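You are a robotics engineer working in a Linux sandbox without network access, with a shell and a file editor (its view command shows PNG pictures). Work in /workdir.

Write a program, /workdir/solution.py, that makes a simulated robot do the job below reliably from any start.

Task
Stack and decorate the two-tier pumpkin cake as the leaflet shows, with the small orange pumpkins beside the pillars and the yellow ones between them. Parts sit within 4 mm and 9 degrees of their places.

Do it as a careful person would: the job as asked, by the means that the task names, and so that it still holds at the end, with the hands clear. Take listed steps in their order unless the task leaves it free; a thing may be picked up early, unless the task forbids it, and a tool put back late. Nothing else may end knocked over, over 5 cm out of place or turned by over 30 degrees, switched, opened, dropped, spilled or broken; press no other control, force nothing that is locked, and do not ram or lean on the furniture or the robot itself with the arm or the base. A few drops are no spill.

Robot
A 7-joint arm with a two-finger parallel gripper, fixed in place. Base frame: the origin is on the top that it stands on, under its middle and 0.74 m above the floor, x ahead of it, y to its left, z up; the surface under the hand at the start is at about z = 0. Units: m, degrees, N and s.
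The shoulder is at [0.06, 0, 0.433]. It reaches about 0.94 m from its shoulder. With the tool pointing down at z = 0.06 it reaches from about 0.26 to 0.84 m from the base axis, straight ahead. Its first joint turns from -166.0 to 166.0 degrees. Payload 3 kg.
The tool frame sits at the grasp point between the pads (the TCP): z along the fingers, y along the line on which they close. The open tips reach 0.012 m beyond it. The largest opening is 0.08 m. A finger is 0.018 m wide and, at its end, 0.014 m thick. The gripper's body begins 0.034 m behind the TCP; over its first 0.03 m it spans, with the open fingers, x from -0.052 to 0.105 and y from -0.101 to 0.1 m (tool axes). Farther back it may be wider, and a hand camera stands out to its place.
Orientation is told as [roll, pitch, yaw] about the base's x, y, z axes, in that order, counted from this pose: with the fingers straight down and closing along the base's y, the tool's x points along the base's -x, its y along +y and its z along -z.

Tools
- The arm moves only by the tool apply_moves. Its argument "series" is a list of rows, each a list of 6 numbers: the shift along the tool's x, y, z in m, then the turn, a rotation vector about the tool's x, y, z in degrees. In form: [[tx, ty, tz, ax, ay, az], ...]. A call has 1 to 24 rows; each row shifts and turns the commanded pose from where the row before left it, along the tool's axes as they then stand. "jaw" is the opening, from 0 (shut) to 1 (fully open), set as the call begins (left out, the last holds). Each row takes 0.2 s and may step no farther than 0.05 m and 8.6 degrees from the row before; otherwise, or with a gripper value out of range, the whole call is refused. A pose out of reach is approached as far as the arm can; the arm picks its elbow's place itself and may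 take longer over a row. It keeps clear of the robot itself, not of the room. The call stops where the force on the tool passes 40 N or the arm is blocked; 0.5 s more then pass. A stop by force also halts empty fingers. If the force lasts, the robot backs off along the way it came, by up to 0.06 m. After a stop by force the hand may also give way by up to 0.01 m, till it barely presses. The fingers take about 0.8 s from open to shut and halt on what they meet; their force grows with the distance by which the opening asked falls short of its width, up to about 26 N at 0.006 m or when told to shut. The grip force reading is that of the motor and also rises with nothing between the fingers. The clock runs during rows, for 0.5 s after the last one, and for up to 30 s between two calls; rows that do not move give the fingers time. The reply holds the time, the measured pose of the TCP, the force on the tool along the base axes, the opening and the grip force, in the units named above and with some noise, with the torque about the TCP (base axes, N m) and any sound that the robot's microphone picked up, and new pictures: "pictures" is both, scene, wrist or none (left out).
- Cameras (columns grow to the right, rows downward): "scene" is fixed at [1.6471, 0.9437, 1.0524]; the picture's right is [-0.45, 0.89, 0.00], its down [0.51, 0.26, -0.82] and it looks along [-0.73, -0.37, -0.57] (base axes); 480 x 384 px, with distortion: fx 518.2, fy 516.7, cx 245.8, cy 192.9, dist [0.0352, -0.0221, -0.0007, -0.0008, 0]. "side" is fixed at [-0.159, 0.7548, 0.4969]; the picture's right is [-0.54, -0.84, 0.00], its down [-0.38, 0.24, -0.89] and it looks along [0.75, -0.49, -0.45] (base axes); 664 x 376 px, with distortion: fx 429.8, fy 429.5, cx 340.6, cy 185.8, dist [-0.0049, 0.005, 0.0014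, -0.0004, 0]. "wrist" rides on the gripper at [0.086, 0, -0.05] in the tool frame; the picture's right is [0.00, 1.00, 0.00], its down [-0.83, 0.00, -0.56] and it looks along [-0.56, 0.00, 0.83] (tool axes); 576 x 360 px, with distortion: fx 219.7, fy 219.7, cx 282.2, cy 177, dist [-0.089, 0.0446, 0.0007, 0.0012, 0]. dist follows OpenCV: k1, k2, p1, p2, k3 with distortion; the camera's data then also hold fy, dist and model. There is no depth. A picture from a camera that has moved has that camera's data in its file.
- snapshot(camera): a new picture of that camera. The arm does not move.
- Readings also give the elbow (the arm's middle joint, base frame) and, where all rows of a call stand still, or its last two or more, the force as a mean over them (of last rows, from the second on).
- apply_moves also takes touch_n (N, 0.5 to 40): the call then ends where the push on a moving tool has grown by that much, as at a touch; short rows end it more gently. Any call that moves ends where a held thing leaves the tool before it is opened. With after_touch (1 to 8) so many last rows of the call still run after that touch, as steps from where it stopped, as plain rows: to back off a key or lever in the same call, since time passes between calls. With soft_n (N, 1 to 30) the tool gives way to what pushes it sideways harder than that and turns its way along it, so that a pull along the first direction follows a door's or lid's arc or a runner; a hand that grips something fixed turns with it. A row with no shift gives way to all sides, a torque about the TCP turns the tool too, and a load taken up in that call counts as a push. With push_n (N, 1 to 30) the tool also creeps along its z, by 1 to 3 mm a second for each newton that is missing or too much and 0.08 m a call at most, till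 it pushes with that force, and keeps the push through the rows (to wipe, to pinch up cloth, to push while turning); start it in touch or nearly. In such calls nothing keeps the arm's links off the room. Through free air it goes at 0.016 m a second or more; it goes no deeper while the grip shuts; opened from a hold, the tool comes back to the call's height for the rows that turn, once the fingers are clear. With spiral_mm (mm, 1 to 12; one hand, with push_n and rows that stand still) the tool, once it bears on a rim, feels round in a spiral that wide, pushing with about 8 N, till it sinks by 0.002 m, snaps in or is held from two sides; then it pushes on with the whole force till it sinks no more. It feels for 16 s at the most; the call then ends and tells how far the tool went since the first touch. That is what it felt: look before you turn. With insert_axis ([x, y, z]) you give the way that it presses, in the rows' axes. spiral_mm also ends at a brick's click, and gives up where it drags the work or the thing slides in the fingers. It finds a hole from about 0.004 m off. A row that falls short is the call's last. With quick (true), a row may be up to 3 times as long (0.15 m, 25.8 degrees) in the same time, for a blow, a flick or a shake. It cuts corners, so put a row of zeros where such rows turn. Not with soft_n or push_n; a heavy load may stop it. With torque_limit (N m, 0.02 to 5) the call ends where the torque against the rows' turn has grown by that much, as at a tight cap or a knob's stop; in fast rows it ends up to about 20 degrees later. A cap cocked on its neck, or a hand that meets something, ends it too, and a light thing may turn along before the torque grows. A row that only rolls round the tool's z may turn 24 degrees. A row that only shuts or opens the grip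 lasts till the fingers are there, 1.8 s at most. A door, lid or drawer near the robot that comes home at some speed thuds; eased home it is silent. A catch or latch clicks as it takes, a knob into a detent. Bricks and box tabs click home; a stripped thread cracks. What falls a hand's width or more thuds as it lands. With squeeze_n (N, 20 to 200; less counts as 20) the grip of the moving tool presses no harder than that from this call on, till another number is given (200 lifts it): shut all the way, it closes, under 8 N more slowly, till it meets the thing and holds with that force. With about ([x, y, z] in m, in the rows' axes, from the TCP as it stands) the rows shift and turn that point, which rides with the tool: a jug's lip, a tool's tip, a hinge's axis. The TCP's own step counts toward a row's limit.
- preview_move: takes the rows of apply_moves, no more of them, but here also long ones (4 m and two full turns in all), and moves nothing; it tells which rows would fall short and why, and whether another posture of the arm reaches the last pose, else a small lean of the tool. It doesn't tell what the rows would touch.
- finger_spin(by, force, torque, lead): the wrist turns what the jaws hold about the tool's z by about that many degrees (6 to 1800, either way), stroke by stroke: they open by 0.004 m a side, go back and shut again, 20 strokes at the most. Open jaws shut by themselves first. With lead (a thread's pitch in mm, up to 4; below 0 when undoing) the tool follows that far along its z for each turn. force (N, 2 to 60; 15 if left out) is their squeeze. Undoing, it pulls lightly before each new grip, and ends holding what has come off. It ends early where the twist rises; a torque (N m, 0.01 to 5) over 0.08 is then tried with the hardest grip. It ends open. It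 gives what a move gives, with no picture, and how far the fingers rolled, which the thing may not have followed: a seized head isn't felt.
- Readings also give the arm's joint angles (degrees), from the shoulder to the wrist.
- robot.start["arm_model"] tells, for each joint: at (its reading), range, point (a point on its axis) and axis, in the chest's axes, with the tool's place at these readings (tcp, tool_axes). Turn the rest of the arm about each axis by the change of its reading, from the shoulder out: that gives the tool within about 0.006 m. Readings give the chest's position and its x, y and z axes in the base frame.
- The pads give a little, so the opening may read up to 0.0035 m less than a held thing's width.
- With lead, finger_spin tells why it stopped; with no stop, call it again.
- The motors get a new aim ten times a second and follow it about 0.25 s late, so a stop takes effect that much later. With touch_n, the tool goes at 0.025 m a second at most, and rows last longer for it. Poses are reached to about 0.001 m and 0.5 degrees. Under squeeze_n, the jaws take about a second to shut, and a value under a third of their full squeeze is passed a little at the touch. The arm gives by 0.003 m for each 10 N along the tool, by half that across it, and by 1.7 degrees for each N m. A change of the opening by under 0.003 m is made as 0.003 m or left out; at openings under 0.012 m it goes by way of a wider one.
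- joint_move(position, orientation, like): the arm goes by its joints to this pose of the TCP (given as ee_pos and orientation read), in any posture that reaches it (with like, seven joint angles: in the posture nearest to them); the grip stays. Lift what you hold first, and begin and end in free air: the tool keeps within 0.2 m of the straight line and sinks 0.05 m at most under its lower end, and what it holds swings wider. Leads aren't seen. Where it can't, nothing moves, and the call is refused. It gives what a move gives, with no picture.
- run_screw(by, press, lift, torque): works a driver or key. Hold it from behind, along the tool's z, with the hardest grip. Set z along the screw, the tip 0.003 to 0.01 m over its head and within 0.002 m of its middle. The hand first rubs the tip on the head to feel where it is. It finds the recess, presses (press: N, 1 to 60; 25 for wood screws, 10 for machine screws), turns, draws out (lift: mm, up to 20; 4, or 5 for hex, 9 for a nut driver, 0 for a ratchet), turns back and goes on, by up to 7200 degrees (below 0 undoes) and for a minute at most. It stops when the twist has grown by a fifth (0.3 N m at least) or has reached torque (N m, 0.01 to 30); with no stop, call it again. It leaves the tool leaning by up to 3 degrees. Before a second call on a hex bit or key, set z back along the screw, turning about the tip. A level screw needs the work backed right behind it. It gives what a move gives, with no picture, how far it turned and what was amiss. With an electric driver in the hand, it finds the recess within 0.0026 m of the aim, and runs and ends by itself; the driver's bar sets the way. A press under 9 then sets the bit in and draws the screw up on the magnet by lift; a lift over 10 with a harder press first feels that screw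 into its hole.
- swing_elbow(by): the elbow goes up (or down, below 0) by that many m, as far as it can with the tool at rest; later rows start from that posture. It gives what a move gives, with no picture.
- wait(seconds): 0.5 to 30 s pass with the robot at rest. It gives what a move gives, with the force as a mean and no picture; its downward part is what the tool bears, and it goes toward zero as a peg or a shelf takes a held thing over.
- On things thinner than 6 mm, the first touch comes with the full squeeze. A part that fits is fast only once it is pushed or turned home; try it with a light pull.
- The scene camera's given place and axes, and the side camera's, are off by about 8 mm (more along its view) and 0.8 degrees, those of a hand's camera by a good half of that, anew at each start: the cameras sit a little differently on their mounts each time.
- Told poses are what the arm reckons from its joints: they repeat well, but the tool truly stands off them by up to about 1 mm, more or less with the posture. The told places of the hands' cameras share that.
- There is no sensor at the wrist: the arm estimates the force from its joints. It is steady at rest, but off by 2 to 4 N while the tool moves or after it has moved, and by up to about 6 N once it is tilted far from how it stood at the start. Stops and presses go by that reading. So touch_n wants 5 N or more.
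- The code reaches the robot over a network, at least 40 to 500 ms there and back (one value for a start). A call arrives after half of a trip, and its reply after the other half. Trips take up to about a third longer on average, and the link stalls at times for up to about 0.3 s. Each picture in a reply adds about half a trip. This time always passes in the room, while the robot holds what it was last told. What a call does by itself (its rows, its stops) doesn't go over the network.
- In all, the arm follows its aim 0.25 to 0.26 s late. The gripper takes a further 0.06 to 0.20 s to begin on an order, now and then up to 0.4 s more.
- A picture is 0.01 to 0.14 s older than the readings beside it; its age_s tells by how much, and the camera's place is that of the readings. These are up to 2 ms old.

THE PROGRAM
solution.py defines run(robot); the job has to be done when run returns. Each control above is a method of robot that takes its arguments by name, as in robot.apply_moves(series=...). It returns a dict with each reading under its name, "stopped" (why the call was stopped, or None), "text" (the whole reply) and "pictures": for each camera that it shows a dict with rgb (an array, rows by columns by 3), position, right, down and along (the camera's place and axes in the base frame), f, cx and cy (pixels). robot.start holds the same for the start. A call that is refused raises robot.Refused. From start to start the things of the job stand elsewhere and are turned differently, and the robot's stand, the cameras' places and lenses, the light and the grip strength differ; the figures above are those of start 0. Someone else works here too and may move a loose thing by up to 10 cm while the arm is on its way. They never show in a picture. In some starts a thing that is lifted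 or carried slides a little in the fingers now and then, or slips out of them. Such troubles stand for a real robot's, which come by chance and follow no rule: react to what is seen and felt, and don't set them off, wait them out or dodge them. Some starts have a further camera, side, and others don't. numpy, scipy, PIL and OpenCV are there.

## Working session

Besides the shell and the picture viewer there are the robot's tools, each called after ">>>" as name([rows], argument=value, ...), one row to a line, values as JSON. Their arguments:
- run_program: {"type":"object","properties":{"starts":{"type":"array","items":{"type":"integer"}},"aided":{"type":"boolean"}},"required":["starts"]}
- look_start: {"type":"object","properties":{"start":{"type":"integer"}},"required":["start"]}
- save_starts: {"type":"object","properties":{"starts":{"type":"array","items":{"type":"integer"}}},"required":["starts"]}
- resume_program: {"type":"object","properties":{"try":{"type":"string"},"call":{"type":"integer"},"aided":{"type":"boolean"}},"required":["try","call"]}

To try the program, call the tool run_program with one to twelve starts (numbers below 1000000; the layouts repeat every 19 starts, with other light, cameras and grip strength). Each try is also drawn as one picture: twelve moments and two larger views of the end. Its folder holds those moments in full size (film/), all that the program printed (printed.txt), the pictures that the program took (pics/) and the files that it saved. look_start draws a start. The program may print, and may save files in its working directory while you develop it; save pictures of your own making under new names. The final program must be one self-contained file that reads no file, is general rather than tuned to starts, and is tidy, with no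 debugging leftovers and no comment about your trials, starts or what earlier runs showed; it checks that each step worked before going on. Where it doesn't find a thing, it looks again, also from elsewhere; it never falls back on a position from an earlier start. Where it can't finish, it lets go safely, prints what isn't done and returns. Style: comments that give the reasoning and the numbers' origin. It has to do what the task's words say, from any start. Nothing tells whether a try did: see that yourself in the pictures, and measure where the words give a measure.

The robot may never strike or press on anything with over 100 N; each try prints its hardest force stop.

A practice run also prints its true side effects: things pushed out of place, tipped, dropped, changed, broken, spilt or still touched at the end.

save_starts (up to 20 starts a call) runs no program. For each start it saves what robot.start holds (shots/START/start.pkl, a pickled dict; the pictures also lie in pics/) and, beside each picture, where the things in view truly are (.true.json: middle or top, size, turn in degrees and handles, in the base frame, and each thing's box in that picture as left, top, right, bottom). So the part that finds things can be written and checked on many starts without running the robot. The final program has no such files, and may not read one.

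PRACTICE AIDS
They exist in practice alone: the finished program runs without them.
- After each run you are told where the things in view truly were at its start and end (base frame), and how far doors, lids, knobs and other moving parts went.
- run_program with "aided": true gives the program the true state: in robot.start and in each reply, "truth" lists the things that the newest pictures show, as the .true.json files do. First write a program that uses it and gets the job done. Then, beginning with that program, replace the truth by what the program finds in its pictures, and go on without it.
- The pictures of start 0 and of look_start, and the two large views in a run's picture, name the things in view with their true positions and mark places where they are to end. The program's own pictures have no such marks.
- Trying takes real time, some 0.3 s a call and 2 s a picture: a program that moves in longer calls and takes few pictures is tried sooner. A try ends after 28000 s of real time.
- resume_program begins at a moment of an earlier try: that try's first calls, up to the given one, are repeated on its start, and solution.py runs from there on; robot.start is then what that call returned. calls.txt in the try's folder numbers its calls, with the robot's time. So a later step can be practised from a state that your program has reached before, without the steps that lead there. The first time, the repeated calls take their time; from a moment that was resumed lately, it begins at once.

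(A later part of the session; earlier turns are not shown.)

```bash
cd /workdir; cat src/p5_run.py
```

```text
# ----------------------------------------------------------------------------------- the job

class Job:
    ATTEMPTS = 4        # at each step

    def __init__(self, robot):
        self.robot, self.arm, self.table = robot, Arm(robot), Table()
        self.planner = Planner(self.arm)
        self.mount, self.calibrated = np.zeros(6), False
        self.held = None        # a Grip or a HeldTier
        self.origin = None      # how the held thing was taken: (poses, index of the grasp, opening)

    # ------------------------------------------------------------------------------ moving

    def load(self):
        if self.held is None:
            return []
        return [part_balls(self.held) if isinstance(self.held, Grip) else tier_balls(self.held)]

    def check_hold(self):
        """A hard part keeps the jaws apart (the pads give by up to 5 mm); the soft tier pushes back."""
        if isinstance(self.held, Grip):
            holding = -0.006 < self.arm.width - 2 * self.held.kind.radius < 0.003
        else:
            holding = self.held is None or self.arm.squeeze > 2
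        if not holding:
            self.held = None
            raise Trouble('the thing is not in the fingers')

    def follow(self, motion):
        """A stop for a lost thing also comes when it has only slid; then the move goes on."""
        for _ in range(3):
            stopped = motion()
            self.check_hold()
            if not stopped:
                return
            if 'left the tool' not in stopped:
                break
        raise Trouble(f'the arm was stopped ({stopped})')

    def go(self, p, R, **options):
        self.follow(lambda: self.arm.move(p, R, **options))

    def plan(self, ways, obstacles, what, least=0.001):
        way = self.planner.best(ways, obstacles, least)
        if way is None:
            raise Trouble(f'there is no free way to {what}')
        return way

    def travel(self, way):
        balls = np.vstack([hand_balls(self.arm.width), *self.load()])
        self.follow(lambda: self.planner.travel(way, self.table.obstacles(), balls))

    def back_off(self):
        """Out from between things after a step has failed; a hand that is high up is clear already."""
        arm = self.arm
        if self.table.obstacles().gap(posed(np.vstack([hand_balls(arm.width), *self.load()]), arm.p, arm.R)) < 0.01:
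            arm.move(arm.p + 0.04 * (UP if self.held else way_out(arm.R)), arm.R, step=0.005)

    # ----------------------------------------------------------------------------- looking

    def view(self, hidden=()):
        picture, arm = self.arm.picture(), self.arm
        self.check_hold()
        carried = finger_balls(arm.width) + self.load()
        return View(picture, self.mount, [posed(balls, arm.p, arm.R) for balls in carried] + list(hidden))

    def look_at(self, points, distance, slants, earlier=None, toward=None, hidden=()):
        """Goes where the points are in view, but not to an `earlier` place of the camera."""
        earlier = [] if earlier is None else earlier
        balls = np.vstack([hand_balls(self.arm.width), *self.load()])
        ways = view_ways(points, distance, slants, balls, earlier, toward)
        self.travel(self.plan(ways, self.table.obstacles(), 'look from', least=0.012))
        view = self.view(hidden)
        earlier.append(view.origin)
        return view

    def glance(self):
        """A first idea of the cake and the leaflet from the fixed camera, good to about 2 cm."""
        view = View(self.robot.start['pictures']['scene'])
        for middle, _, _ in search(view, CAKE_PATTERN, grid([0.3, 0], 0.75, 0.02), 0.02, least=0.7):
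            self.table.cake, self.table.leaflet = Disc(middle, 0.0), find_leaflet(view, middle, least=0.55)

    def overview(self):
        """From high up: the cake roughly, the leaflet and the two boards; sweeps the table if need be."""
        table, earlier = self.table, []
        sweep = [0.5 * heading(azimuth) for azimuth in (0, 35, -35, 70, -70)]
        middle = table.cake.middle if table.cake else sweep.pop(0)
        for _ in range(9):
            points = circle(0.25, 0.03)
            if table.leaflet:       # the boards lie left and right of the cake, as the leaflet faces it
                points = points * [0.8, 1.5, 1] @ turned('z', table.leaflet.yaw).T
            view = self.look_at(middle + points, 0.46, (5, 15, -10), earlier)
            found = search(view, CAKE_PATTERN, grid(middle, 0.3, 0.015), 0.015, least=0.6)
            if found:
                middle = found[0][0]
                table.leaflet = (find_leaflet(view, middle, table.leaflet) or find_leaflet(view, middle)
                                 or table.leaflet)
                table.patches = blue_patches(view, middle)
                if table.leaflet and len(table.patches) == 2:
                    table.cake = Disc(middle, table.cake.yaw if table.cake else 0.0)
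                    return view
            elif sweep:
                middle = sweep.pop(0)
        raise Trouble('the cake, the leaflet and the two boards were not all found')

    def calibrate(self):
        """The hand's camera is up to 1 cm off its told place; the cake's holes, seen from four sides, tell how."""
        table, views, cakes = self.table, [], []
        for turn, slant in ((-70, 28), (70, 28), (0, 38), (0, -10), (-35, 10), (35, 10)):
            view = self.look_at(table.cake.middle + circle(0.09, CAKE_TOP), 0.21, (slant,),
                                toward=azimuth_of(table.cake.middle) + turn)
            cake = find_cake(view, table.cake.middle, 0.04, table.filled)
            if cake:
                views, cakes = views + [view], cakes + [cake]
            if len(views) == 4:
                mount, cake, misfit = calibrate(views, cakes, table.filled)
                if misfit < 1.2:
                    self.mount, self.calibrated, table.cake = mount, True, cake
                    return
                break
        raise Trouble("the cake's holes were not seen in the same places from four sides")

    def locate_cake(self):
        """By its marks; once the small tier covers those, by the topmost hole."""
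        table, earlier = self.table, []
        for _ in range(3):
            top = table.stacked[-1][1] if table.stacked else CAKE_TOP
            view = self.look_at(table.cake.middle + circle(0.09, top), 0.23, (5, 18), earlier)
            if table.stacked:
                hole = find_hole(view, at_height(table.cake.middle, top), (PICK_HOLE, STICK_HOLE)[len(table.stacked) > 1], 0.025)
                cake = None if hole is None else table.cake._replace(middle=at_height(hole, 0))
            else:
                cake = find_cake(view, table.cake.middle, 0.12, table.filled)
            if cake:
                table.cake = cake
                return
        raise Trouble('the cake is not where it was')

    def missing(self):
        """The kinds of which fewer are known than the cake still needs."""
        needed = [place.kind for place in PLACES + TOPPINGS if place not in self.table.filled]
        known = [kind for kind, _ in self.table.waiting] + ([self.held.kind] if isinstance(self.held, Grip) else [])
        return [kind for kind in set(needed) if known.count(kind) < needed.count(kind)]

    def look_at_boards(self):
        """Finds the parts and the small tier; looks from other sides while something is missing."""
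        table, earlier = self.table, []
        table.waiting, table.tier = [], None
        # What stands on the cake must not be taken for a part on a board behind it.
        cake = [np.c_[np.vstack([circle(r, z) for z in (0, top)]) + [x, y, 0], np.zeros(24)]
                for x, y, r, _, top in table.drums()]
        for patch in table.patches * 4:
            points = np.vstack([patch[::3], patch[::7] + 0.09 * UP])
            view = self.look_at(points, 0.3, (15, 5, -15, 28), earlier, hidden=cake)
            poses = on_blue(view, grid(patch.mean(axis=0), 0.2, 0.003))
            for shape, count in ((PILLAR, 3), (LARGE, 1), (ORANGE, 6), (STICK, 1)):
                for kind, spot in find_parts(view, shape, poses, count):
                    if all(apart(spot, other) > 0.03 for _, other in table.waiting):
                        table.waiting.append((kind, spot))
            if table.tier is None and not table.stacked:
                table.tier = find_tier(view, patch.mean(axis=0), 0.15)
                if table.tier is not None:
                    table.board = find_board(view, table.tier) or table.board
            if not self.missing() and (table.stacked or table.tier is not None and table.board):
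                return

    def survey(self):
        view = self.overview()
        if self.calibrated:
            self.locate_cake()
        else:
            self.calibrate()
            view.remount(self.mount)
            self.table.leaflet = find_leaflet(view, self.table.cake.middle, self.table.leaflet) or self.table.leaflet
        self.look_at_boards()

    # ------------------------------------------------------------------- the upright parts

    def pick(self, kind):
        table, arm = self.table, self.arm
        options = [(self.planner.best(pick_ways(kind, spot), table.obstacles(skip=spot)), spot)
                   for other, spot in table.waiting if other is kind]
        if not any(way for way, _ in options):
            raise Trouble(f'no {kind.name} was found within reach')
        way, spot = min((option for option in options if option[0]), key=lambda option: option[0].cost)
        arm.jaws(kind.opening)
        self.travel(way)
        # Measured again from the very posture that takes it, so that the arm's own errors cancel.
        found = find_parts(self.view(), kind, grid(spot, 0.006, 0.003), 1)
        if not found or found[0][0] is not kind or apart(found[0][1], spot) > 0.006:
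            raise Trouble(f'the {kind.name} is not where it was')
        poses = [(p + found[0][1] - spot, R) for p, R in way.poses]
        self.go(*poses[1])
        self.go(*poses[2], step=0.008)
        arm.jaws(0.0, squeeze_n=20 if kind is STICK else 200)       # the full squeeze cracks cinnamon
        table.waiting = [entry for entry in table.waiting if entry[1] is not spot]
        table.holders.append((kind, spot))
        self.held, self.origin = way.note, (poses, 2, kind.opening)
        self.check_hold()
        self.go(*poses[3], step=0.006)
        self.go(*poses[4])

    def sight_hole(self, view, place):
        """The hole as this picture has it; one that doesn't show is inferred from the nearest marks."""
        table = self.table
        hole = table.hole(place)
        if not place.ring:
            return find_hole(view, hole, PICK_HOLE if place.kind is LARGE else STICK_HOLE, 0.005)
        marks = sight_marks(view, table.cake, table.filled)
        if place in marks or not marks:
            return marks.get(place)
        return hole + np.average([at_height(p - table.hole(other), 0) for other, p in marks.items()], axis=0,
                                 weights=[(apart(p, hole) + 0.02) ** -2 for p in marks.values()])

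    def come_over(self, place):
        """Brings the held part to its hole; returns the hole and the tool's axes."""
        table, confirmed = self.table, False
        for _ in range(3):
            expected = table.hole(place)
            way = self.plan(set_ways(self.held, expected), table.obstacles(sink=expected[2]), 'the hole')
            self.travel(way)
            hole = self.sight_hole(self.view(), place)
            if hole is not None or confirmed:
                return expected if hole is None else hole, way.poses[0][1]
            self.locate_cake()
            confirmed = apart(table.hole(place), expected) < 0.003
        raise Trouble('the hole was not found')

    def enters(self, over, R):
        """Sinks the tip 8 mm, feeling at rest after each step, as the force is unsteady on the move.

        A tip beside the hole meets about 1.5 N for each mm, so these steps end under the 7 N that dent.
        """
        arm = self.arm
        self.go(over + 0.002 * UP, R, step=0.004, rest=2)
        force, sag = arm.force[2], arm.p[2] - over[2] - 0.002
        for depth in (0.001, 0.0022, 0.0036, 0.0055, 0.008):
            self.go(over - depth * UP, R, rest=2)
            if arm.force[2] - force > 3.2 or arm.p[2] - (over[2] - depth) - sag > 0.0015:
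                self.go(over + 0.005 * UP, R)
                return False
        return True

    def set_in(self, place):
        table, arm, kind = self.table, self.arm, place.kind
        hole, R = self.come_over(place)
        aim = hole - R @ self.held.tip
        self.follow(lambda: arm.align(aim + 0.008 * UP, R, self.held.tip))
        # A hole catches a tip from 2 mm off; a ring of tries that far apart covers 4 mm.
        forward = azimuth_of(np.cross(R[:, 1], UP))
        tries = [aim] + [aim + 0.0025 * heading(forward + angle) for angle in (0, 180, 60, 240, 120, 300)]
        over = next((p for p in tries if self.enters(p, R)), None)
        if over is None:
            raise Trouble(f'the {kind.name} did not go into its hole')
        # The fit is loose, so the part settles by itself; the last 3.5 mm are spare for one that has slid.
        arm.move(over - (kind.sunk - 0.0035) * UP, R, step=0.005, touch_n=6)
        self.check_hold()
        if over[2] - arm.p[2] < kind.sunk - 0.009:
            self.go(over + 0.008 * UP, R, step=0.005)
            raise Trouble(f'the {kind.name} stuck in its hole')
        self.held = None
        arm.jaws(kind.opening - 0.004 * (kind is not STICK))
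        table.filled.add(place)
        if not place.ring:
            table.stacked.append((kind.radius, seated_top(kind, hole[2])))
        self.go(arm.aim[0] - 0.03 * R[:, 2], R, step=0.01)
        self.go(arm.aim[0] + 0.03 * UP, R)
        earlier = []
        if not (stands_in(self.view(), kind, hole) or any(
                stands_in(self.look_at(hole + circle(0.04, 0.02), 0.2, (30, 40), earlier), kind, hole) for _ in range(3))):
            table.filled.remove(place)
            del table.stacked[len(table.stacked) - (not place.ring):]
            raise Trouble(f'the {kind.name} does not stand in its hole')

    def add_part(self, place):
        if self.held is None:
            self.pick(place.kind)
        self.set_in(place)

    # ---------------------------------------------------------------------- the small tier

    def measure_tier(self):
        """The tier and its board in one picture, so that the one is known well against the other."""
        table, earlier = self.table, []
        for _ in range(3):
            points = table.board.middle + board_edges(0.01, 3)[0] @ turned('z', table.board.yaw).T
            view = self.look_at(points, 0.3, (10, 0, 25), earlier)
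            tier, board = find_tier(view, table.board.middle, 0.03), find_board(view, table.board.middle)
            if tier is not None and board:
                table.tier, table.board = tier, board
                return
        raise Trouble('the small tier is not on its pedestal')

    def overhang_tier(self, azimuth):
        table = self.table
        for _ in range(4):
            goal = table.board.middle + OVERHANG * heading(azimuth)
            if apart(table.tier, goal) < 0.002:
                return
            way = self.plan(push_ways(table.tier, goal), table.obstacles(skip=table.board.middle), 'the small tier')
            self.arm.jaws(PUSH_OPENING)
            self.travel(way)
            self.follow(lambda: self.arm.align(*way.poses[1]))
            self.go(*way.poses[2], step=0.002)
            for pose in way.poses[3:]:
                self.go(*pose)
            self.arm.jaws(FULL_OPENING)
            self.measure_tier()
        raise Trouble('the small tier did not slide to the edge of its pedestal')

    def sight_held_tier(self):
        """Measures the tier in the grip; returns a view of what lies beyond it."""
        arm, picture = self.arm, self.arm.picture()
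        self.check_hold()
        view = View(picture, self.mount, [posed(balls, arm.p, arm.R) for balls in finger_balls(arm.width)])
        fit = fit_tier(view, arm.p + arm.R @ self.held.middle, arm.R @ self.held.axis, squashed=0.16)
        if fit is None:
            raise Trouble('the small tier sits badly in the grip')
        self.held = self.held._replace(middle=arm.R.T @ (fit[0] - arm.p), axis=arm.R.T @ fit[1])
        # Farther out than 47 mm the pad is on the cake's rounded edge, and it works its way out.
        if self.held.middle[2] > 0.047 or self.held.axis[1] < np.cos(np.radians(6)):
            raise Trouble('the small tier sits badly in the grip')
        return View(picture, self.mount, [posed(balls, arm.p, arm.R) for balls in finger_balls(arm.width) + self.load()])

    def take_tier(self):
        table, arm = self.table, self.arm
        arm.jaws(FULL_OPENING, squeeze_n=200)
        self.measure_tier()
        # The hand's model is generous at its lower end, which has to come within a hair of the table.
        obstacles = table.obstacles(skip=table.board.middle, floor=-0.01)
        way = self.plan(scoop_ways(table.board), obstacles, 'the small tier', least=0.0005)
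        (azimuth, offset), planned = way.note, table.board.middle
        self.overhang_tier(azimuth)
        self.travel(way)
        self.follow(lambda: arm.align(*way.poses[1]))
        fit = fit_tier(self.view(), at_height(table.tier, PEDESTAL_TOP), UP)
        if fit is None:
            raise Trouble('the small tier is not where it was')
        # Sideways the hand lines up with the tier; ahead it is the pedestal that limits it.
        pedestal = table.board.middle + (table.tier - table.board.middle) @ heading(azimuth + 90) * heading(azimuth + 90)
        shift = at_height(pedestal + fit[0] - table.tier - planned, 0)
        poses = [(p + shift, R) for p, R in way.poses]
        grasp = len(SCOOP)
        for pose in poses[2:4]:
            self.go(*pose, step=0.004)
        for pose in poses[4:grasp + 1]:
            self.go(*pose, step=0.002, turn=1.0)
        arm.jaws(SANDWICH)
        self.held, self.origin, table.tier = WELL_HELD._replace(offset=offset), (poses, grasp, FULL_OPENING), None
        for pose in poses[grasp + 1:-1]:
            self.go(*pose, step=0.003, turn=1.5)
        self.sight_held_tier()
        self.go(*poses[-1], step=0.01)

    def stack_tier(self):
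        table, arm = self.table, self.arm
        self.locate_cake()
        self.take_tier()
        planned = self.plan(stack_ways(self.held, table.cake), table.obstacles(), 'the pillars')
        self.travel(planned)
        # The tier and the pillars' mouths in one picture: the camera's errors are the same for both.
        mouths = sight_marks(self.sight_held_tier(), table.cake, table.filled)
        if len(mouths) < 2:
            raise Trouble('the pillars are not where they were')
        shift = at_height(np.mean([p - table.hole(place) for place, p in mouths.items()], axis=0), 0)
        cake = table.cake._replace(middle=table.cake.middle + shift)
        poses = next(way.poses for way in stack_ways(self.held, cake) if way.note == planned.note)
        self.follow(lambda: arm.align(*poses[1]))
        for pose in poses[2:len(LOWER)]:
            self.go(*pose, step=0.002)
        self.held = None
        arm.jaws(FULL_OPENING)
        table.stacked.append((TIER_RADIUS, TIER_TOP))
        for pose in poses[len(LOWER):]:
            self.go(*pose, step=0.003)
        fit = fit_tier(self.view(), at_height(cake.middle, PILLAR_TOP), UP)
        self.go(poses[-1][0] + 0.03 * heading(planned.note[0]) + 0.08 * UP, poses[-1][1])
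        # A peg on a pillar's rim would hold that side 12 mm up, which tilts the tier by 10 degrees.
        if fit is None or np.linalg.norm(fit[0] - at_height(cake.middle, PILLAR_TOP)) > 0.004 or fit[1][2] < np.cos(np.radians(3)):
            raise Trouble('the small tier does not sit on its pillars')

    # ---------------------------------------------------------------------------- the whole

    def put_back(self):
        """Takes the held thing back along the way it was taken."""
        poses, grasp, opening = self.origin
        q = self.planner.posture(*poses[-1])
        self.travel(Way(0.0, poses[-1:], None, q=self.arm.q if q is None else q))
        for pose in poses[-2:grasp:-1]:
            self.go(*pose, step=0.006, turn=1.5)
        self.arm.move(*poses[grasp], step=0.003, turn=1.5, touch_n=6)
        self.held = None
        self.arm.jaws(opening)
        for pose in poses[grasp - 1::-1]:
            self.go(*pose, step=0.005, turn=1.5)

    def attempt(self, step, *arguments):
        """After any trouble, everything is looked at anew: things may have been moved or have fallen."""
        for failures in range(self.ATTEMPTS):
            try:
                if failures:
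                    self.back_off()
                    if isinstance(self.held, HeldTier) or self.held and failures == 2:
                        self.put_back()
                if failures or not self.table.patches:
                    self.survey()
                return step(*arguments)
            except Trouble as trouble:
                last = trouble
        raise last

    def give_up(self, trouble):
        try:
            self.back_off()
            if self.held:
                self.put_back()
        except Trouble as further:
            print(f'Could not put the held thing back: {further}.')
        left = [place.kind.name for place in PLACES + TOPPINGS if place not in self.table.filled]
        print(f'Stopped: {trouble}. Not done:', ', '.join(left + ['small tier'] * (not self.table.stacked)))

    def run(self):
        self.glance()
        try:
            for place in PLACES:
                self.attempt(self.add_part, place)
            self.attempt(self.stack_tier)
            for place in TOPPINGS:
                self.attempt(self.add_part, place)
        except Trouble as trouble:
            self.give_up(trouble)


def run(robot):
    Job(robot).run()
```

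```bash
cd /workdir; cat src/p3_see.py
```

```text
# ------------------------------------------------------------------------------------ seeing

def ramp(x, low, high):
    return np.clip((x - low) / (high - low), 0, 1)


def circle(radius, z, count=12):
    a = np.linspace(0, 2 * np.pi, count, endpoint=False)
    return np.c_[radius * np.cos(a), radius * np.sin(a), np.full(count, z)]


class View:
    """A picture as maps of colour and shade, blank where `hidden` (groups of balls) is in the way.

    Colours are judged by warmth, (R - B) / (R + B), which doesn't change with the light's
    strength: blue boards -0.3, white 0.05, icing 0.15, wood 0.3, sponge 0.5, sugar pumpkins 0.65.
    """

    def __init__(self, picture, mount=np.zeros(6), hidden=()):
        self.told = np.array(picture['position']), np.array([picture[k] for k in ('right', 'down', 'along')]).T
        self.focal, self.centre = np.array([picture['f'], picture['fy']]), np.array([picture['cx'], picture['cy']])
        self.distortion = np.array(picture['dist'], float)
        self.remount(mount)
        rgb = cv2.GaussianBlur(picture['rgb'].astype(np.float32), (0, 0), 0.6) + 2
        for balls in hidden:
            corners = (balls[:, None, :3] + balls[:, None, 3:] * np.vstack([self.axes.T, -self.axes.T])).reshape(-1, 3)
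            outline = self.pixels(corners)
            outline = cv2.convexHull(outline[np.isfinite(outline[:, 0])].astype(np.int32))
            cv2.fillConvexPoly(rgb, outline, (np.nan,) * 3)
        red, green, blue = np.moveaxis(rgb, 2, 0)
        grey, warmth = rgb.mean(axis=2), (red - blue) / (red + blue)
        neutral = ramp(warmth, -0.12, -0.04) * ramp(warmth, 0.28, 0.21)
        self.maps = {
            'blue': ramp(warmth, -0.05, -0.15), 'warm': ramp(warmth, 0.02, 0.14),
            'vivid': ramp(warmth, 0.40, 0.50), 'neutral': neutral,
            'pale': neutral * ramp(grey / np.nanpercentile(grey, 85), 0.5, 0.7),
            'red': ramp(green / red, 0.72, 0.60),               # orange 0.5, sponge 0.55, yellow 0.8
            'shade': -np.log(grey) / 0.5,                       # a hole is at least 0.5 darker in the log
            # Linear in the picture's values, so that a blurred edge stays in its place.
            'gloom': -grey, 'sugar': 0.6 * red - blue * 1.4, 'cinnamon': red - blue, 'bluish': blue - red,
            'sponge': red * 0.7 - green}

    def remount(self, mount):
        """`mount`: how far the camera sits off its told place and axes (rad), in its own axes."""
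        origin, axes = self.told
        self.origin, self.axes = origin + axes @ mount[:3], axes @ Rotation.from_rotvec(mount[3:]).as_matrix()

    def pixels(self, points):
        """Column and row; NaN behind the camera and far outside the lens's field."""
        local = (np.asarray(points) - self.origin) @ self.axes
        depth = np.where(local[..., 2] > 0.4 * np.linalg.norm(local, axis=-1), local[..., 2], np.nan)
        x, y = local[..., 0] / depth, local[..., 1] / depth
        k1, k2, p1, p2, k3 = self.distortion
        rr = x * x + y * y
        k = 1 + rr * (k1 + rr * (k2 + rr * k3))
        return np.stack([x * k + 2 * p1 * x * y + p2 * (rr + 2 * x * x),
                         y * k + p1 * (rr + 2 * y * y) + 2 * p2 * x * y], axis=-1) * self.focal + self.centre

    def read(self, name, pixels):
        pixels = np.nan_to_num(pixels, nan=-9.0)
        return map_coordinates(self.maps[name], [pixels[..., 1], pixels[..., 0]], order=1, cval=np.nan)


# A pattern is a list of terms: the map is to be higher by `enough` on the inner points than on the
# outer ones. A point is (x, y, z) from the thing's foot, and then, for the outlines of round things,
# an offset (level, upward) across the line of sight.
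Term = namedtuple('Term', 'map inner outer enough', defaults=(None, 1.0))


def across(z, radius, count=10):
    """Points on a circle that faces the camera."""
    return np.c_[np.zeros((count, 2)), np.full(count, z), circle(radius, 0, count)[:, :2]]


def along(heights, offsets=(0.0,)):
    """Points on an upright line, or to both sides of it."""
    return np.array([[0, 0, z, s, 0] for z in heights for s in offsets])


def match(view, pattern, poses):
    """How well the pattern fits at each pose (x, y, yaw), from 0 to 1: the product of its terms."""
    scores = np.ones(len(poses))

    def mean(name, points, poses):
        c, s = np.cos(np.radians(poses[:, 2:])), np.sin(np.radians(poses[:, 2:]))
        x, y, z = points[:, :3].T
        world = np.stack([poses[:, :1] + c * x - s * y, poses[:, 1:2] + s * x + c * y, z + 0 * c], axis=-1)
        if points.shape[1] == 5:
            sight = unit(world - view.origin)
            level = unit(np.cross(sight, UP) + 1e-9)
            world = world + points[:, 3:4] * level + points[:, 4:5] * np.cross(level, sight)
        values = view.read(name, view.pixels(world))
        seen = np.isfinite(values).sum(axis=1)
        return np.where(seen >= 0.3 * len(points), np.nansum(values, axis=1) / seen.clip(1), np.nan)

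    for name, inner, outer, enough in pattern:
        alive = np.flatnonzero(scores > 0.05)
        for some in np.array_split(alive, len(alive) // 4000 + 1):
            contrast = mean(name, inner, poses[some]) - (0 if outer is None else mean(name, outer, poses[some]))
            scores[some] *= np.tanh(1.5 * np.nan_to_num(contrast).clip(0) / enough) / np.tanh(1.5)
    return scores


def grid(middle, reach, step, yaws=(0.0,)):
    ticks = np.arange(-round(reach / step), round(reach / step) + 1) * step
    return np.stack(np.meshgrid(middle[0] + ticks, middle[1] + ticks, yaws), axis=-1).reshape(-1, 3)


def search(view, pattern, poses, step, turn=0.0, least=0.25, spacing=0.03, count=1):
    """The best poses that lie `spacing` apart, each refined; a list of (place, yaw, score)."""
    scores, found = match(view, pattern, poses), []
    while len(found) < count and len(scores) and scores.max() > 0.6 * least:
        pose = poses[scores.argmax()]
        scores[np.hypot(*(poses[:, :2] - pose[:2]).T) < spacing] = 0
        for fraction in (0.5, 0.25):
            near = grid(pose, 2 * fraction * step, fraction * step, pose[2] + np.unique(turn * fraction * np.arange(-2, 3)))
            fits = match(view, pattern, near)
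            pose = near[fits > 0.98 * fits.max() - 1e-9].mean(axis=0)
        if fits.max() > least:
            found.append((at_height(pose, 0), pose[2], fits.max()))
    return sorted(found, key=lambda f: -f[2])


def fit_edges(view, name, outline, spreads, span):
    """Moves a model till its edges lie where the map falls most steeply outward.

    outline(x) gives pixels and outward normals for the offsets x, whose likely sizes are `spreads`.
    Returns x and the share of the edge points that found their edge, or (None, 0).
    """
    spreads = np.array(spreads)
    x = np.zeros(len(spreads))
    for span in (span, min(span, 3.0), 2.0):
        pixels, normals = outline(x)
        steps = np.arange(-span - 1.5, span + 1.6, 0.25)
        profiles = view.read(name, pixels[:, None] + steps[:, None] * normals[:, None])
        seen = np.isfinite(profiles).all(axis=1)
        if seen.sum() < 0.4 * len(seen):
            return None, 0.0
        falls = -gaussian_filter1d(profiles[seen], 2, order=1)[:, 6:-6]
        peaks = falls.max(axis=1)
        top = (falls - 0.7 * peaks[:, None]).clip(0) * (np.abs(np.arange(falls.shape[1]) - falls.argmax(axis=1)[:, None]) < 8)
        offsets = top @ steps[6:-6] / (top.sum(axis=1) + 1e-9)
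        clear = peaks > max(0.6, 0.2 * np.median(peaks))        # 0.6 a quarter pixel is twice the grain
        slopes = np.stack([((outline(x + 0.1 * s)[0] - pixels) * normals).sum(axis=1)[seen] / 0.1
                           for s in np.diag(spreads)], axis=1)
        change, tolerance = np.zeros(len(x)), span
        for _ in range(8):
            weights = clear / (1 + ((offsets - slopes @ change) / tolerance) ** 2) ** 2 / 0.5 ** 2
            change = np.linalg.solve(slopes.T * weights @ slopes + np.eye(len(x)),
                                     slopes.T * weights @ offsets - x / spreads)
            tolerance = max(1.0, 0.7 * tolerance)
        x = x + change * spreads
    return x, np.mean(clear & (np.abs(offsets - slopes @ change) < 1.2))


def edge_normals(pixels, beside, beyond):
    """Outward normals, given a second pixel on each edge and one outside it."""
    normals = unit((beside - pixels) @ [[0, 1], [-1, 0]])
    return normals * np.sign((normals * (beyond - pixels)).sum(axis=1, keepdims=True))


COMPASS = circle(1, 0, 28)[:, :2]


def fit_body(view, name, cloud, moves, spread):
    """The outline of a convex body, which may be off by `spread` along each of the vectors `moves`.

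    Returns the shift, or None if the picture doesn't show that outline there in about its size.
    """
    pixels = view.pixels(cloud)
    if not np.isfinite(pixels).all():
        return None
    extremes = cloud[(pixels @ COMPASS.T).argmax(axis=0)]
    size = np.ptp(pixels, axis=0).min() / 2
    scale = view.focal[0] / np.linalg.norm(cloud.mean(axis=0) - view.origin)
    x, share = fit_edges(view, name, lambda x: (view.pixels(extremes + x[1:] @ moves) + x[0] * COMPASS, COMPASS),
                         [1.0] + [spread] * len(moves), np.clip(spread * scale, 2.0, max(2.5, size)))
    return x[1:] @ moves if share > 0.65 and abs(x[0]) < 0.8 + 0.15 * size else None


LEVEL = np.eye(3)[:2]


def fit_hole(view, middle, radius, spread=0.002):
    """A dark round hole near `middle`, at that height."""
    shift = fit_body(view, 'gloom', middle + circle(radius, 0, 72), LEVEL, spread)
    return None if shift is None else middle + shift


def find_hole(view, middle, radius, reach):
    pattern = [Term('shade', circle(0.4 * radius, middle[2], 5), circle(radius + 0.0018, middle[2]))]
    for place, _, _ in search(view, pattern, grid(middle, reach, radius / 2), radius / 2, least=0.55):
        return fit_hole(view, at_height(place, middle[2]), radius)
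    return None


# ------------------------------------------------------------------------- finding the things

def belly(kind):
    """The height of a pumpkin's middle in its holder, and half its height without the stem."""
    top = kind.top - (0.004 if kind is not LARGE else 0.0)
    return (kind.holder + top) / 2, (top - kind.holder) / 2


def part_cloud(kind):
    """What gives a part's outline, as it stands in its holder, and the map that shows it."""
    if kind is PILLAR:
        return 'gloom', circle(PILLAR_MOUTH, kind.top, 72)
    if kind is STICK:
        return 'cinnamon', np.vstack([circle(kind.radius, z, 48) for z in (kind.holder, kind.top)])
    middle, half = belly(kind)
    return 'sugar', np.vstack([circle(kind.radius * np.cos(a), middle + half * np.sin(a), 48)
                               for a in np.linspace(-1.5, 1.5, 25)])


def part_pattern(kind):
    if kind is PILLAR:
        shaft = np.linspace(0.05, 0.11, 4)
        return [Term('shade', circle(0.002, kind.top, 4), circle(0.0065, kind.top, 8)),
                Term('neutral', along(shaft), along(shaft, (-0.012, 0.012))),
                Term('blue', circle(0.016, kind.holder - 0.008, 8), None, 0.6)]
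    if kind is STICK:
        return [Term('warm', along((0.038, 0.044, 0.05), (-0.001, 0.001)), across(0.044, 0.011)),
                Term('blue', along((0.035, 0.045), (-0.008, 0.008)))]
    middle = belly(kind)[0]
    return [Term('vivid', across(middle, 0.65 * kind.radius), across(middle, 1.3 * kind.radius))]


def find_parts(view, kind, poses, count):
    """Parts of that shape in their holders; a list of (kind, place)."""
    name, cloud = part_cloud(kind)
    found = []
    for place, _, _ in search(view, part_pattern(kind), poses, 0.003, least=0.75, spacing=0.02, count=count + 2):
        shift = fit_body(view, name, cloud + place, LEVEL, 0.003)
        if shift is None or any(apart(place + shift, other) < 0.015 for _, other in found):
            continue
        if kind in (ORANGE, YELLOW):
            skin = view.pixels(place + shift + circle(0.008, belly(kind)[0] + 0.005))
            found.append((ORANGE if np.nanmedian(view.read('red', skin)) > 0.5 else YELLOW, place + shift))
        else:
            found.append((kind, place + shift))
    return found[:count]


def on_blue(view, poses):
    """The poses that have a blue board around them."""
    return poses[match(view, [Term('blue', circle(0.03, BOARD_TOP, 8))], poses) > 0.3]


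CAKE_PATTERN = [Term('pale', np.vstack([circle(r, CAKE_TOP) for r in (0.06, 0.095)]), circle(0.122, CAKE_TOP, 24)),
                Term('vivid', circle(0.115, 0.004, 24), None, 0.3)]     # the gold board shows on the near side
TIER_PATTERN = [Term('pale', circle(0.03, PEDESTAL_TOP + TIER_HEIGHT, 8)),
                Term('pale', circle(0.061, PEDESTAL_TOP + PLATE_THICKNESS, 16), circle(0.08, PEDESTAL_TOP, 16), 0.7),
                Term('blue', circle(0.09, 0.03, 16), None, 0.6)]


def cake_marks(filled):
    """The dark round marks of the large tier: (place, height, radius) of empty holes and pillar mouths."""
    return [(p, PILLAR_TOP, PILLAR_MOUTH) if p in filled else (p, CAKE_TOP, PILLAR_HOLE if p.kind is PILLAR else PICK_HOLE)
            for p in PLACES if p.kind is PILLAR or p not in filled]


def sight_marks(view, cake, filled, reach=0.004):
    """Where the picture shows those marks: {place: point}."""
    points = {place: find_hole(view, at_height(cake.hole(place), z), radius, reach) for place, z, radius in cake_marks(filled)}
    return {place: point for place, point in points.items() if point is not None}


def find_cake(view, near, reach, filled):
    """The large tier: roughly by its outline, then by its marks and the pumpkins on it."""
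    unturned = Disc(np.zeros(3), 0.0)
    marks = [(at_height(unturned.hole(place), z), radius) for place, z, radius in cake_marks(filled)]
    pattern = [Term('shade', np.vstack([p + circle(0.4 * r, 0, round(r / 0.0015)) for p, r in marks]),
                    np.vstack([p + circle(r + 0.002, 0, round(r / 0.001)) for p, r in marks]))]
    pumpkins = [unturned.hole(place) + 0.01 * UP for place in filled if place.kind is not PILLAR]
    if pumpkins:
        pattern.append(Term('vivid', np.vstack([p + circle(0.006, 0, 4) for p in pumpkins])))
    for rough, _, _ in search(view, CAKE_PATTERN[:1], grid(near, reach, 0.008), 0.008, least=0.5):
        for middle, yaw, _ in search(view, pattern, grid(rough, 0.015, 0.003, np.arange(0, 360, 4)), 0.003, 4):
            seen = sight_marks(view, Disc(middle, yaw), filled, 0.006)
            if len(seen) >= 3:
                fit = least_squares(lambda x: np.ravel([(Disc(at_height(x, 0), x[2]).hole(place) - p)[:2] * 1e3
                                                        for place, p in seen.items()]), [*middle[:2], yaw], loss='soft_l1')
                return Disc(at_height(fit.x, 0), fit.x[2])
    return None


def find_tier(view, near, reach):
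    """The small tier on its pedestal, seen from above: roughly by its plate, then by its hole."""
    for rough, _, _ in search(view, TIER_PATTERN, grid(near, reach, 0.008), 0.008, least=0.7):
        hole = find_hole(view, at_height(rough, PEDESTAL_TOP + TIER_HEIGHT), PICK_HOLE, 0.014)
        return None if hole is None else at_height(hole, 0)
    return None


def calibrate(views, cakes, filled):
    """The camera's mount and the cake's pose that explain the marks in all views, and the misfit.

    `cakes`: the cake as each view shows it. The mount is told to about 5 mm and 0.5 degrees, each
    pose is off by about 0.4 mm on its own, and a mark is found to 0.15 pixels.
    """
    sightings = []
    for view, cake in zip(views, cakes):
        marks = sight_marks(view, cake._replace(yaw=cakes[0].yaw + wrap(cake.yaw - cakes[0].yaw, 120)), filled, 0.007)
        sightings.append((list(marks), [p[2] for p in marks.values()], view.pixels(list(marks.values()))))

    def errors(x):
        disc, parts = Disc(at_height(x[6:8], 0), x[8]), [x[:3] / 0.005, x[3:6] / 0.008, x[9:] / 0.0004]
        for view, (places, heights, pixels), own in zip(views, sightings, x[9:].reshape(-1, 3)):
            view.remount(x[:6])
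            points = np.array([at_height(disc.hole(p), z) for p, z in zip(places, heights)])
            parts.append((view.pixels(points + own) - pixels).ravel() / 0.15)
        return np.concatenate(parts)

    x = np.r_[np.zeros(6), cakes[0].middle[:2], cakes[0].yaw, np.zeros(3 * len(views))]
    fit = least_squares(errors, x, x_scale=np.r_[[0.001] * 8, 0.3, [0.001] * 3 * len(views)], loss='soft_l1', f_scale=2)
    return fit.x[:6], Disc(at_height(fit.x[6:8], 0), fit.x[8]), np.percentile(np.abs(fit.fun), 85)



def fit_tier(view, middle, axis, squashed=0.0):
    """The small tier seen from the side, by its layers, within 5 mm and 6 degrees of the guess.

    Returns the middle of its underside, its axis and the share of its height lost in a grip, or None.
    """
    to_camera = view.origin - middle
    front = unit(to_camera - (to_camera @ axis) * axis)
    frame = np.array([front, np.cross(axis, front), axis])
    tangent = np.arccos(min(1.0, TIER_RADIUS / (to_camera @ front)))
    # (angle from the front, height, 1 or -1 where the edge faces up or down and 0 on the silhouette)
    edges = np.array([(a, z, s) for z, s in CREAM_EDGES for a in 0.8 * tangent * np.linspace(-1, 1, 7)]
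                     + [(s * tangent, z, 0) for z in SPONGE_HEIGHTS for s in (-1, 1)])
    angle, height, upward = edges.T[:, :, None]
    radial = np.c_[np.cos(angle), np.sin(angle), 0 * angle]
    steps = 0, np.where(upward, np.cross(UP, radial), UP), np.where(upward, upward * UP, radial)
    span = max(2.0, 0.004 * view.focal[0] / (np.linalg.norm(to_camera) - TIER_RADIUS / 2))

    def axes(x):
        return Rotation.from_rotvec([x[3], x[4], 0]).as_matrix().T @ frame

    def outline(x):
        points = TIER_RADIUS * radial + (height - (squashed + x[5]) * (height - TIER_HEIGHT / 2)) * UP
        pixels, beside, beyond = (view.pixels(guess + x[:3] + (points + 0.001 * step) @ axes(x)) for step in steps)
        return pixels, edge_normals(pixels, beside, beyond)

    best, least = None, 0.75
    for guess in middle + 0.004 * np.vstack([np.zeros(3), frame[::-1], -frame[::-1]]):
        x, share = fit_edges(view, 'sponge', outline, [0.004] * 3 + [0.08] * 2 + [0.001 + squashed / 4], span)
        if share > least:
            best, least = (guess + x[:3], axes(x)[2], squashed + x[5]), share
    return best


def board_edges(margin, count):
    """Points `margin` outside the tier board's edges, from its pedestal, and their outward normals."""
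    (x0, y0), (x1, y1) = TIER_BOARD
    xs, ys = np.linspace(x0 + 0.02, x1 - 0.02, count), np.linspace(y0 + 0.02, y1 - 0.02, count)
    rows = np.array([(x, y, 0, 0, s, 0) for y, s in ((y0, -1), (y1, 1)) for x in xs]
                    + [(x, y, 0, s, 0, 0) for x, s in ((x0, -1), (x1, 1)) for y in ys])
    return rows[:, :3] + margin * rows[:, 3:] + BOARD_TOP * UP, rows[:, 3:]


def find_board(view, near):
    """The pedestal's place, and the azimuth from there toward the pillars' end of the board."""
    pattern = [Term('blue', board_edges(-0.012, 10)[0], board_edges(0.016, 10)[0])]
    for middle, yaw, _ in search(view, pattern, grid(near, 0.016, 0.008, np.arange(0, 360, 4)), 0.008, 4, least=0.6):
        points, normals = board_edges(0.0, 14)
        facing = normals @ turned('z', yaw).T @ (view.origin - middle) > (points * normals).sum(axis=1)
        points[facing, 2] = 0.0         # where the board's side shows, the blue ends on the table

        def outline(x):
            pixels, beside, beyond = (view.pixels(middle + at_height(x, 0) + (points + step) @ turned('z', yaw + x[2]).T)
                                      for step in (0, 0.001 * np.cross(normals, UP), 0.001 * normals))
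            return pixels, edge_normals(pixels, beside, beyond)

        x, share = fit_edges(view, 'bluish', outline, [0.005, 0.005, 2.0], 6.0)
        if share > 0.6:
            return Pose(middle + at_height(x, 0), yaw + x[2])
    return None


def on_leaflet(across, up):
    """Points on the leaflet's face, from the middle of its lower edge; it leans back along x."""
    return np.array([[s * np.sin(np.radians(LEAFLET_LEAN)), y, s * np.cos(np.radians(LEAFLET_LEAN))]
                     for y in across for s in up])


def find_leaflet(view, middle, near=None, least=0.8):
    """The middle of the leaflet's lower edge and its yaw. It is white on wood and faces the cake."""
    half, heights = LEAFLET_SIZE[0] / 2, np.linspace(0.02, 0.16, 6)
    row = np.linspace(-half + 0.02, half - 0.02, 16)
    pattern = [Term('neutral', on_leaflet(row, [0.014]), on_leaflet(row, [0]) - [0.014, 0, 0]),
               Term('neutral', on_leaflet([0.014 - half, half - 0.014], heights),
                    on_leaflet([-0.016 - half, half + 0.016], heights))]
    if near:
        poses = grid(near.middle, 0.036, 0.012, near.yaw + np.arange(-8, 9, 4))
    else:
        poses = grid(middle, 0.33, 0.012, np.arange(-32, 33, 4))
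        poses[:, 2] += azimuth_of(poses[:, :2].T - middle[:2, None])
    for foot, yaw, _ in search(view, pattern, poses, 0.012, 4, least=least):
        return Pose(foot, yaw)
    return None


def blue_patches(view, middle):
    """The two boards that flank the cake, each as the points of the table that it covers."""
    poses = grid(middle, 0.5, 0.02)
    side = round(len(poses) ** 0.5)
    blue = view.read('blue', view.pixels(poses + BOARD_TOP * UP)).reshape(side, side) > 0.5
    count, labels = cv2.connectedComponents(cv2.dilate(blue.astype(np.uint8), np.ones((2, 2))))
    patches = [poses[((labels == label) & blue).ravel()] for label in range(1, count)]
    patches = [p for p in patches if len(p) > 25 and apart(p.mean(axis=0), middle) < 0.45]
    return sorted(patches, key=len)[-2:]


def stands_in(view, kind, hole):
    """Whether the picture shows the part where it is when fully sunk into that hole."""
    rise = hole[2] - kind.sunk - kind.foot
    if kind is PILLAR:
        return find_hole(view, at_height(hole, kind.top + rise), PILLAR_MOUTH, 0.003) is not None
    if kind is STICK:
        heights = kind.top + rise - np.array([0.003, 0.008, 0.013])
        pattern = [Term('shade', along(heights, (-0.001, 0.001)), along(heights, (-0.008, 0.008)))]
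    else:
        middle = belly(kind)[0] + rise
        pattern = [Term('vivid', across(middle, 0.65 * kind.radius), None),
                   Term('sugar', across(middle, 0.75 * kind.radius), across(middle, 1.3 * kind.radius), 40.0)]
    return bool(search(view, pattern, grid(hole, 0.002, 0.002), 0.001, least=0.7))
```

```bash
cd /workdir; cat dev/debug.py dev/mk.sh dev/mkr.sh dev/e0.py dev/e.py dev/data.py dev/ed.py; ls dev; ls runs | tail -8
```

```text
# ---- development wrapper (not part of the final program)
import pickle, sys, time, traceback, warnings
np.set_printoptions(suppress=True, precision=1, linewidth=200)
_log = open('log.txt', 'w'); _S = dict(n=0, calls=0, job=None, truth={})
def L(*a):
    j = _S['job']; print('%5.0f c%d' % (j.arm.reply['clock'], _S['calls']), *a, file=_log, flush=True)
class _Counted:
    def __init__(s, r): s._r = r; s.start = r.start; s.Refused = r.Refused
    def __getattr__(s, n):
        f = getattr(s._r, n)
        def g(**k):
            r = f(**k); _S['calls'] += 1
            if r.get('stopped'): L('   STOP', n, r['stopped'][:70], r.get('contact_force'))
            for key in ('sound', 'sounds'):
                if r.get(key): L('   SOUND', r[key])
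            return r
        return g
_pic = Arm.picture
def _picture(self):
    pic = _pic(self); f = sys._getframe(1); names = []
    while f: names.append(f.f_code.co_name); f = f.f_back
    tag = [n for n in names if n not in ('view', 'look_at', 'w', '<genexpr>', '<lambda>')][0].replace('_', '')
    j = _S['job']; d = dict(pic); del d['rgb']
    d.update(ee_pos=self.p, R=self.R, truth=self.reply.get('truth'), w=self.width, tag=tag, mount=j.mount, png=cv2.imencode('.png', pic['rgb'])[1],
             held=j.held and ((j.held.kind.name, j.held.tip, j.held.axis) if isinstance(j.held, Grip) else tuple(j.held)))
    pickle.dump(d, open(f"s{_S['n']:03d}_{tag}.pkl", 'wb')); _S['n'] += 1; _S['now'] = d['truth'] or []
    for t in _S['now']:
        if t['name'] in ('large cake tier', 'cake leaflet', 'tier board', 'decoration board', 'small cake tier'):
            o = _S['truth'].get(t['name']); _S['truth'][t['name']] = t
            if o and t['name'] != 'small cake tier' and (np.abs(np.array(o['centre']) - t['centre']).max() > 0.0015 or abs(wrap(o['yaw'] - t['yaw'])) > 1.5):
                L('   CHANGE', t['name'], o['centre'], o['yaw'], '->', t['centre'], t['yaw'])
    return pic
Arm.picture = _picture
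_NM = {'pillar': 'cake pillar', 'orange pumpkin': 'small sugar pumpkin', 'yellow pumpkin': 'small sugar pumpkin', 'large pumpkin': 'large sugar pumpkin', 'cinnamon stick': 'cinnamon stick'}
def _near(kind, p):
    c = [t for t in _S.get('now', []) if t['name'] == _NM[kind.name]]
    return min(c, key=lambda t: np.linalg.norm(np.array(t['centre']) - p)) if c else None
def _inhand(j):
    g = j.held; k = g.kind; m = j.arm.p + j.arm.R @ (g.tip + g.axis * (k.top - k.foot) / 2); t = _near(k, m)
    return t and (j.arm.R.T @ (t['centre'] - m) * 1e3, t['tilt'])
def _tier(j):
    t = _S['truth'].get('small cake tier'); return t and (t['centre'], t['yaw'], t['tilt'])
def _placed(j, r, place):
    h = j.table.cake.hole(place) if place.ring else at_height(j.table.cake.middle, 0.2); t = _near(place.kind, h)
    return t and ((t['centre'] - h)[:2] * 1e3, t['foot_top_z'], t['tilt'])
_after = dict(
    glance=lambda j, r: (j.table.cake, j.table.leaflet), overview=lambda j, r: (j.table.cake.middle * 1e3, j.table.leaflet.middle * 1e3, [len(p) for p in j.table.patches]),
    calibrate=lambda j, r: (j.mount * 1e3, j.table.cake.middle * 1e3, round(j.table.cake.yaw, 1)), locate_cake=lambda j, r: (j.table.cake.middle * 1e3, round(j.table.cake.yaw, 1)),
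    look_at_boards=lambda j, r: ([k.name for k in j.missing()], len(j.table.waiting), j.table.tier is not None, 'pics', _S['n']),
    pick=lambda j, r, k: (k.name, j.arm.width, np.round(j.arm.q)), come_over=lambda j, r, p: (_inhand(j), np.round(j.arm.q)), enters=lambda j, r, *a: r or None or 'MISS',
    set_in=_placed, measure_tier=lambda j, r: ((j.table.tier - j.table.board.middle) * 1e3, round(j.table.board.yaw, 1), _tier(j)),
    sight_held_tier=lambda j, r: (j.held.middle * 1e3, j.held.axis * 57.3, round(j.held.offset), j.arm.width, j.arm.squeeze, _tier(j), np.round(j.arm.q)),
    stack_tier=lambda j, r: _tier(j), put_back=lambda j, r: '', back_off=lambda j, r: '')
def _wrap(name, after):
    f = getattr(Job, name)
    def w(self, *a, **k):
        try: r = f(self, *a, **k)
        except Trouble as e:
            if not getattr(e, 'told', 0): e.told = 1; L('TROUBLE in', name, e, 'pic', _S['n'] - 1); print('TROUBLE', name, e)
            raise
        try: s = after(self, r, *a)
        except Exception as e: s = repr(e)
        if s is not True: L(name, *(s if isinstance(s, tuple) else [s]))
        return r
    setattr(Job, name, w)
for _n, _a in _after.items():
    if hasattr(Job, _n): _wrap(_n, _a)
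def run(robot):
    _S['job'] = job = Job(_Counted(robot)); t0 = time.process_time()
    job.run(); L('END cpu %.0f' % (time.process_time() - t0))
for _n in ('PILLAR', 'ORANGE', 'YELLOW', 'LARGE', 'STICK'): _S[globals()[_n].name] = _n
Kind.__repr__ = lambda k: _S[k.name]
def _save(name):
    f = getattr(Job, name)
    def w(self, *a):
        with np.printoptions(precision=7, threshold=99999, suppress=True):
            open(f"state{_S['calls']:03d}_{name}.txt", 'w').write(repr(dict(table=vars(self.table), mount=self.mount, calibrated=self.calibrated, held=self.held, origin=self.origin)))
        return f(self, *a)
    setattr(Job, name, w)
for _n in ('add_part', 'stack_tier', 'take_tier', 'set_in', 'survey', 'sight_held_tier'): _save(_n)
def restore(robot, text):
    _S['job'] = job = Job(_Counted(robot)); s = eval(text, dict(globals(), array=np.array))
    vars(job.table).update(s.pop('table')); vars(job).update(s); return job
def tr(robot, name='small cake tier'):
    for c in ('wrist', 'scene'):
        o = [t for t in robot.snapshot(camera=c)['truth'] if t['name'] == name]
        if o: return o[0]
cd /workdir; cat src/p1_arm.py src/p0_kit.py src/p2_plan.py src/p3_see.py src/p4_job.py src/p5_run.py "$@" > solution.py; python -m py_compile solution.py
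# mkr.sh statefile script
cd /workdir; (echo "STATE='''"; cat $1; echo "'''.strip()") > dev/_state.py; sh dev/mk.sh dev/debug.py dev/_state.py $2
def scoop_pose(T,az,reach,height,pitch):
    R=sideways(az,pitch); return at_height(T+reach*heading(az),height)+R@[0,0.04,0.005],R
def setup(robot,mount,B):
    arm=Arm(robot); az=azimuth_of(-arm.R[:,2]); e=heading(az); B=np.array(B); _S['job']=Job(robot); _S['job'].arm=arm
    def rep(tag,sq=0.0):
        pic=_pic(arm); t=[t for t in arm.reply['truth'] if t['name']=='small cake tier'][0]
        a=np.radians(t['tilt']); ax=np.cos(a)*UP-np.sin(a)*e; c=t['centre']-0.021*ax
        f=fit_tier(View(pic,np.array(mount)/1e3,[posed(b,arm.p,arm.R) for b in finger_balls(arm.width)]),c,ax,sq)
        if f: c,ax=f[:2]
        d=c-B; h=arm.p-arm.R@[0,arm.width/2,0.005]; pitch=np.degrees(np.arcsin(-arm.R[2,2]))
        print(tag,'' if f else 'nofit','al %.1f z %.1f tilt %.1f'%(-d@e*1e3,d[2]*1e3,np.degrees(np.arcsin(-ax@e))),'| heel %.1f %.1f p %.1f'%((h-B)@e*1e3,h[2]*1e3,pitch),'rel %.1f'%(np.linalg.norm(h-c-((h-c)@ax)*ax)*1e3),arm.force,arm.width,arm.squeeze,t['yaw'])
    return arm,az,e,rep,(lambda *s: scoop_pose(B,az,*s))
def run(robot):
    arm,az,e,rep,S=setup(robot,[-3.8,0.6,-7.9,-4.6,4.7,0.3],[0.7565,0.209,0]); rep('0')
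    for s in [(0.077, 0.0505, 34), (0.065, 0.0495, 31), (0.058,0.0495,30),(0.055,0.0495,29),(0.053,0.0495,29),(0.050, 0.0495, 29),(0.050, 0.052, 27.5), (0.050, 0.0555, 24.5),(0.050, 0.0595, 21), (0.050, 0.063, 19)]:
        arm.move(*S(*s),step=0.003,turn=1); rep(s[0])
    for w in (0.07,0.06,0.0455): arm.jaws(w); rep(w,0.15*(w<0.05))
import pickle,glob,cv2,numpy as np
from mont import *
def files(s,tag='*'): return sorted(glob.glob(f'/workdir/runs/06[56]_start{s}/s???_{tag}.pkl'))
def load(f):
    d=pickle.load(open(f,'rb')); d['rgb']=cv2.imdecode(d['png'],1); return d
def shots(s,tag='*'): return [load(f) for f in files(s,tag)]
def start(s): return pickle.load(open(f'/workdir/shots/{s}/start.pkl','rb'))
def bgr(d): return d['rgb'][...,::-1].copy()
def rs(run,n):
    d=load(glob.glob(f'/workdir/runs/{run}/s{n:03d}_*.pkl')[0]); return d
def show(items,n=3,k=1):
    ims=[]
    for run,i in items:
        d=rs(run,i); im=up(bgr(d),k) if k!=1 else bgr(d); cv2.putText(im,f"{run} {i} {d['tag']}",(2,14),0,0.5,(0,0,255),1); ims.append(im)
    mont(ims,n)
class Ed:
    def __init__(s,n): s.p=f'/workdir/src/{n}.py'; s.s=open(s.p).read()
    def __call__(s,a,b):
        assert s.s.count(a)==1,(s.s.count(a),a)
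        s.s=s.s.replace(a,b); open(s.p,'w').write(s.s)
    def between(s,a,b,new):
        i=s.s.index(a); j=s.s.index(b,i) if b else len(s.s); s.s=s.s[:i]+new+s.s[j:]; open(s.p,'w').write(s.s)
a.png
all_scene.png
all_side.png
all_wrist.png
b.png
ba.py
base.py
body.py
c.png
data.py
debug.py
e.py
e0.py
ed.py
flat.py
job_truth.py
lay.py
lib.py
lib0.py
mk.sh
mkr.sh
mont.py
mounts.pkl
offl.py
ov.py
plan0.py
pr.sh
reach.py
rect.py
show.py
sq.py
t.py
t2.py
tier_t.py
082_start9
083_start9
084_start0
084_start9
085_start0
086_start0
087_start0
088_start0
```

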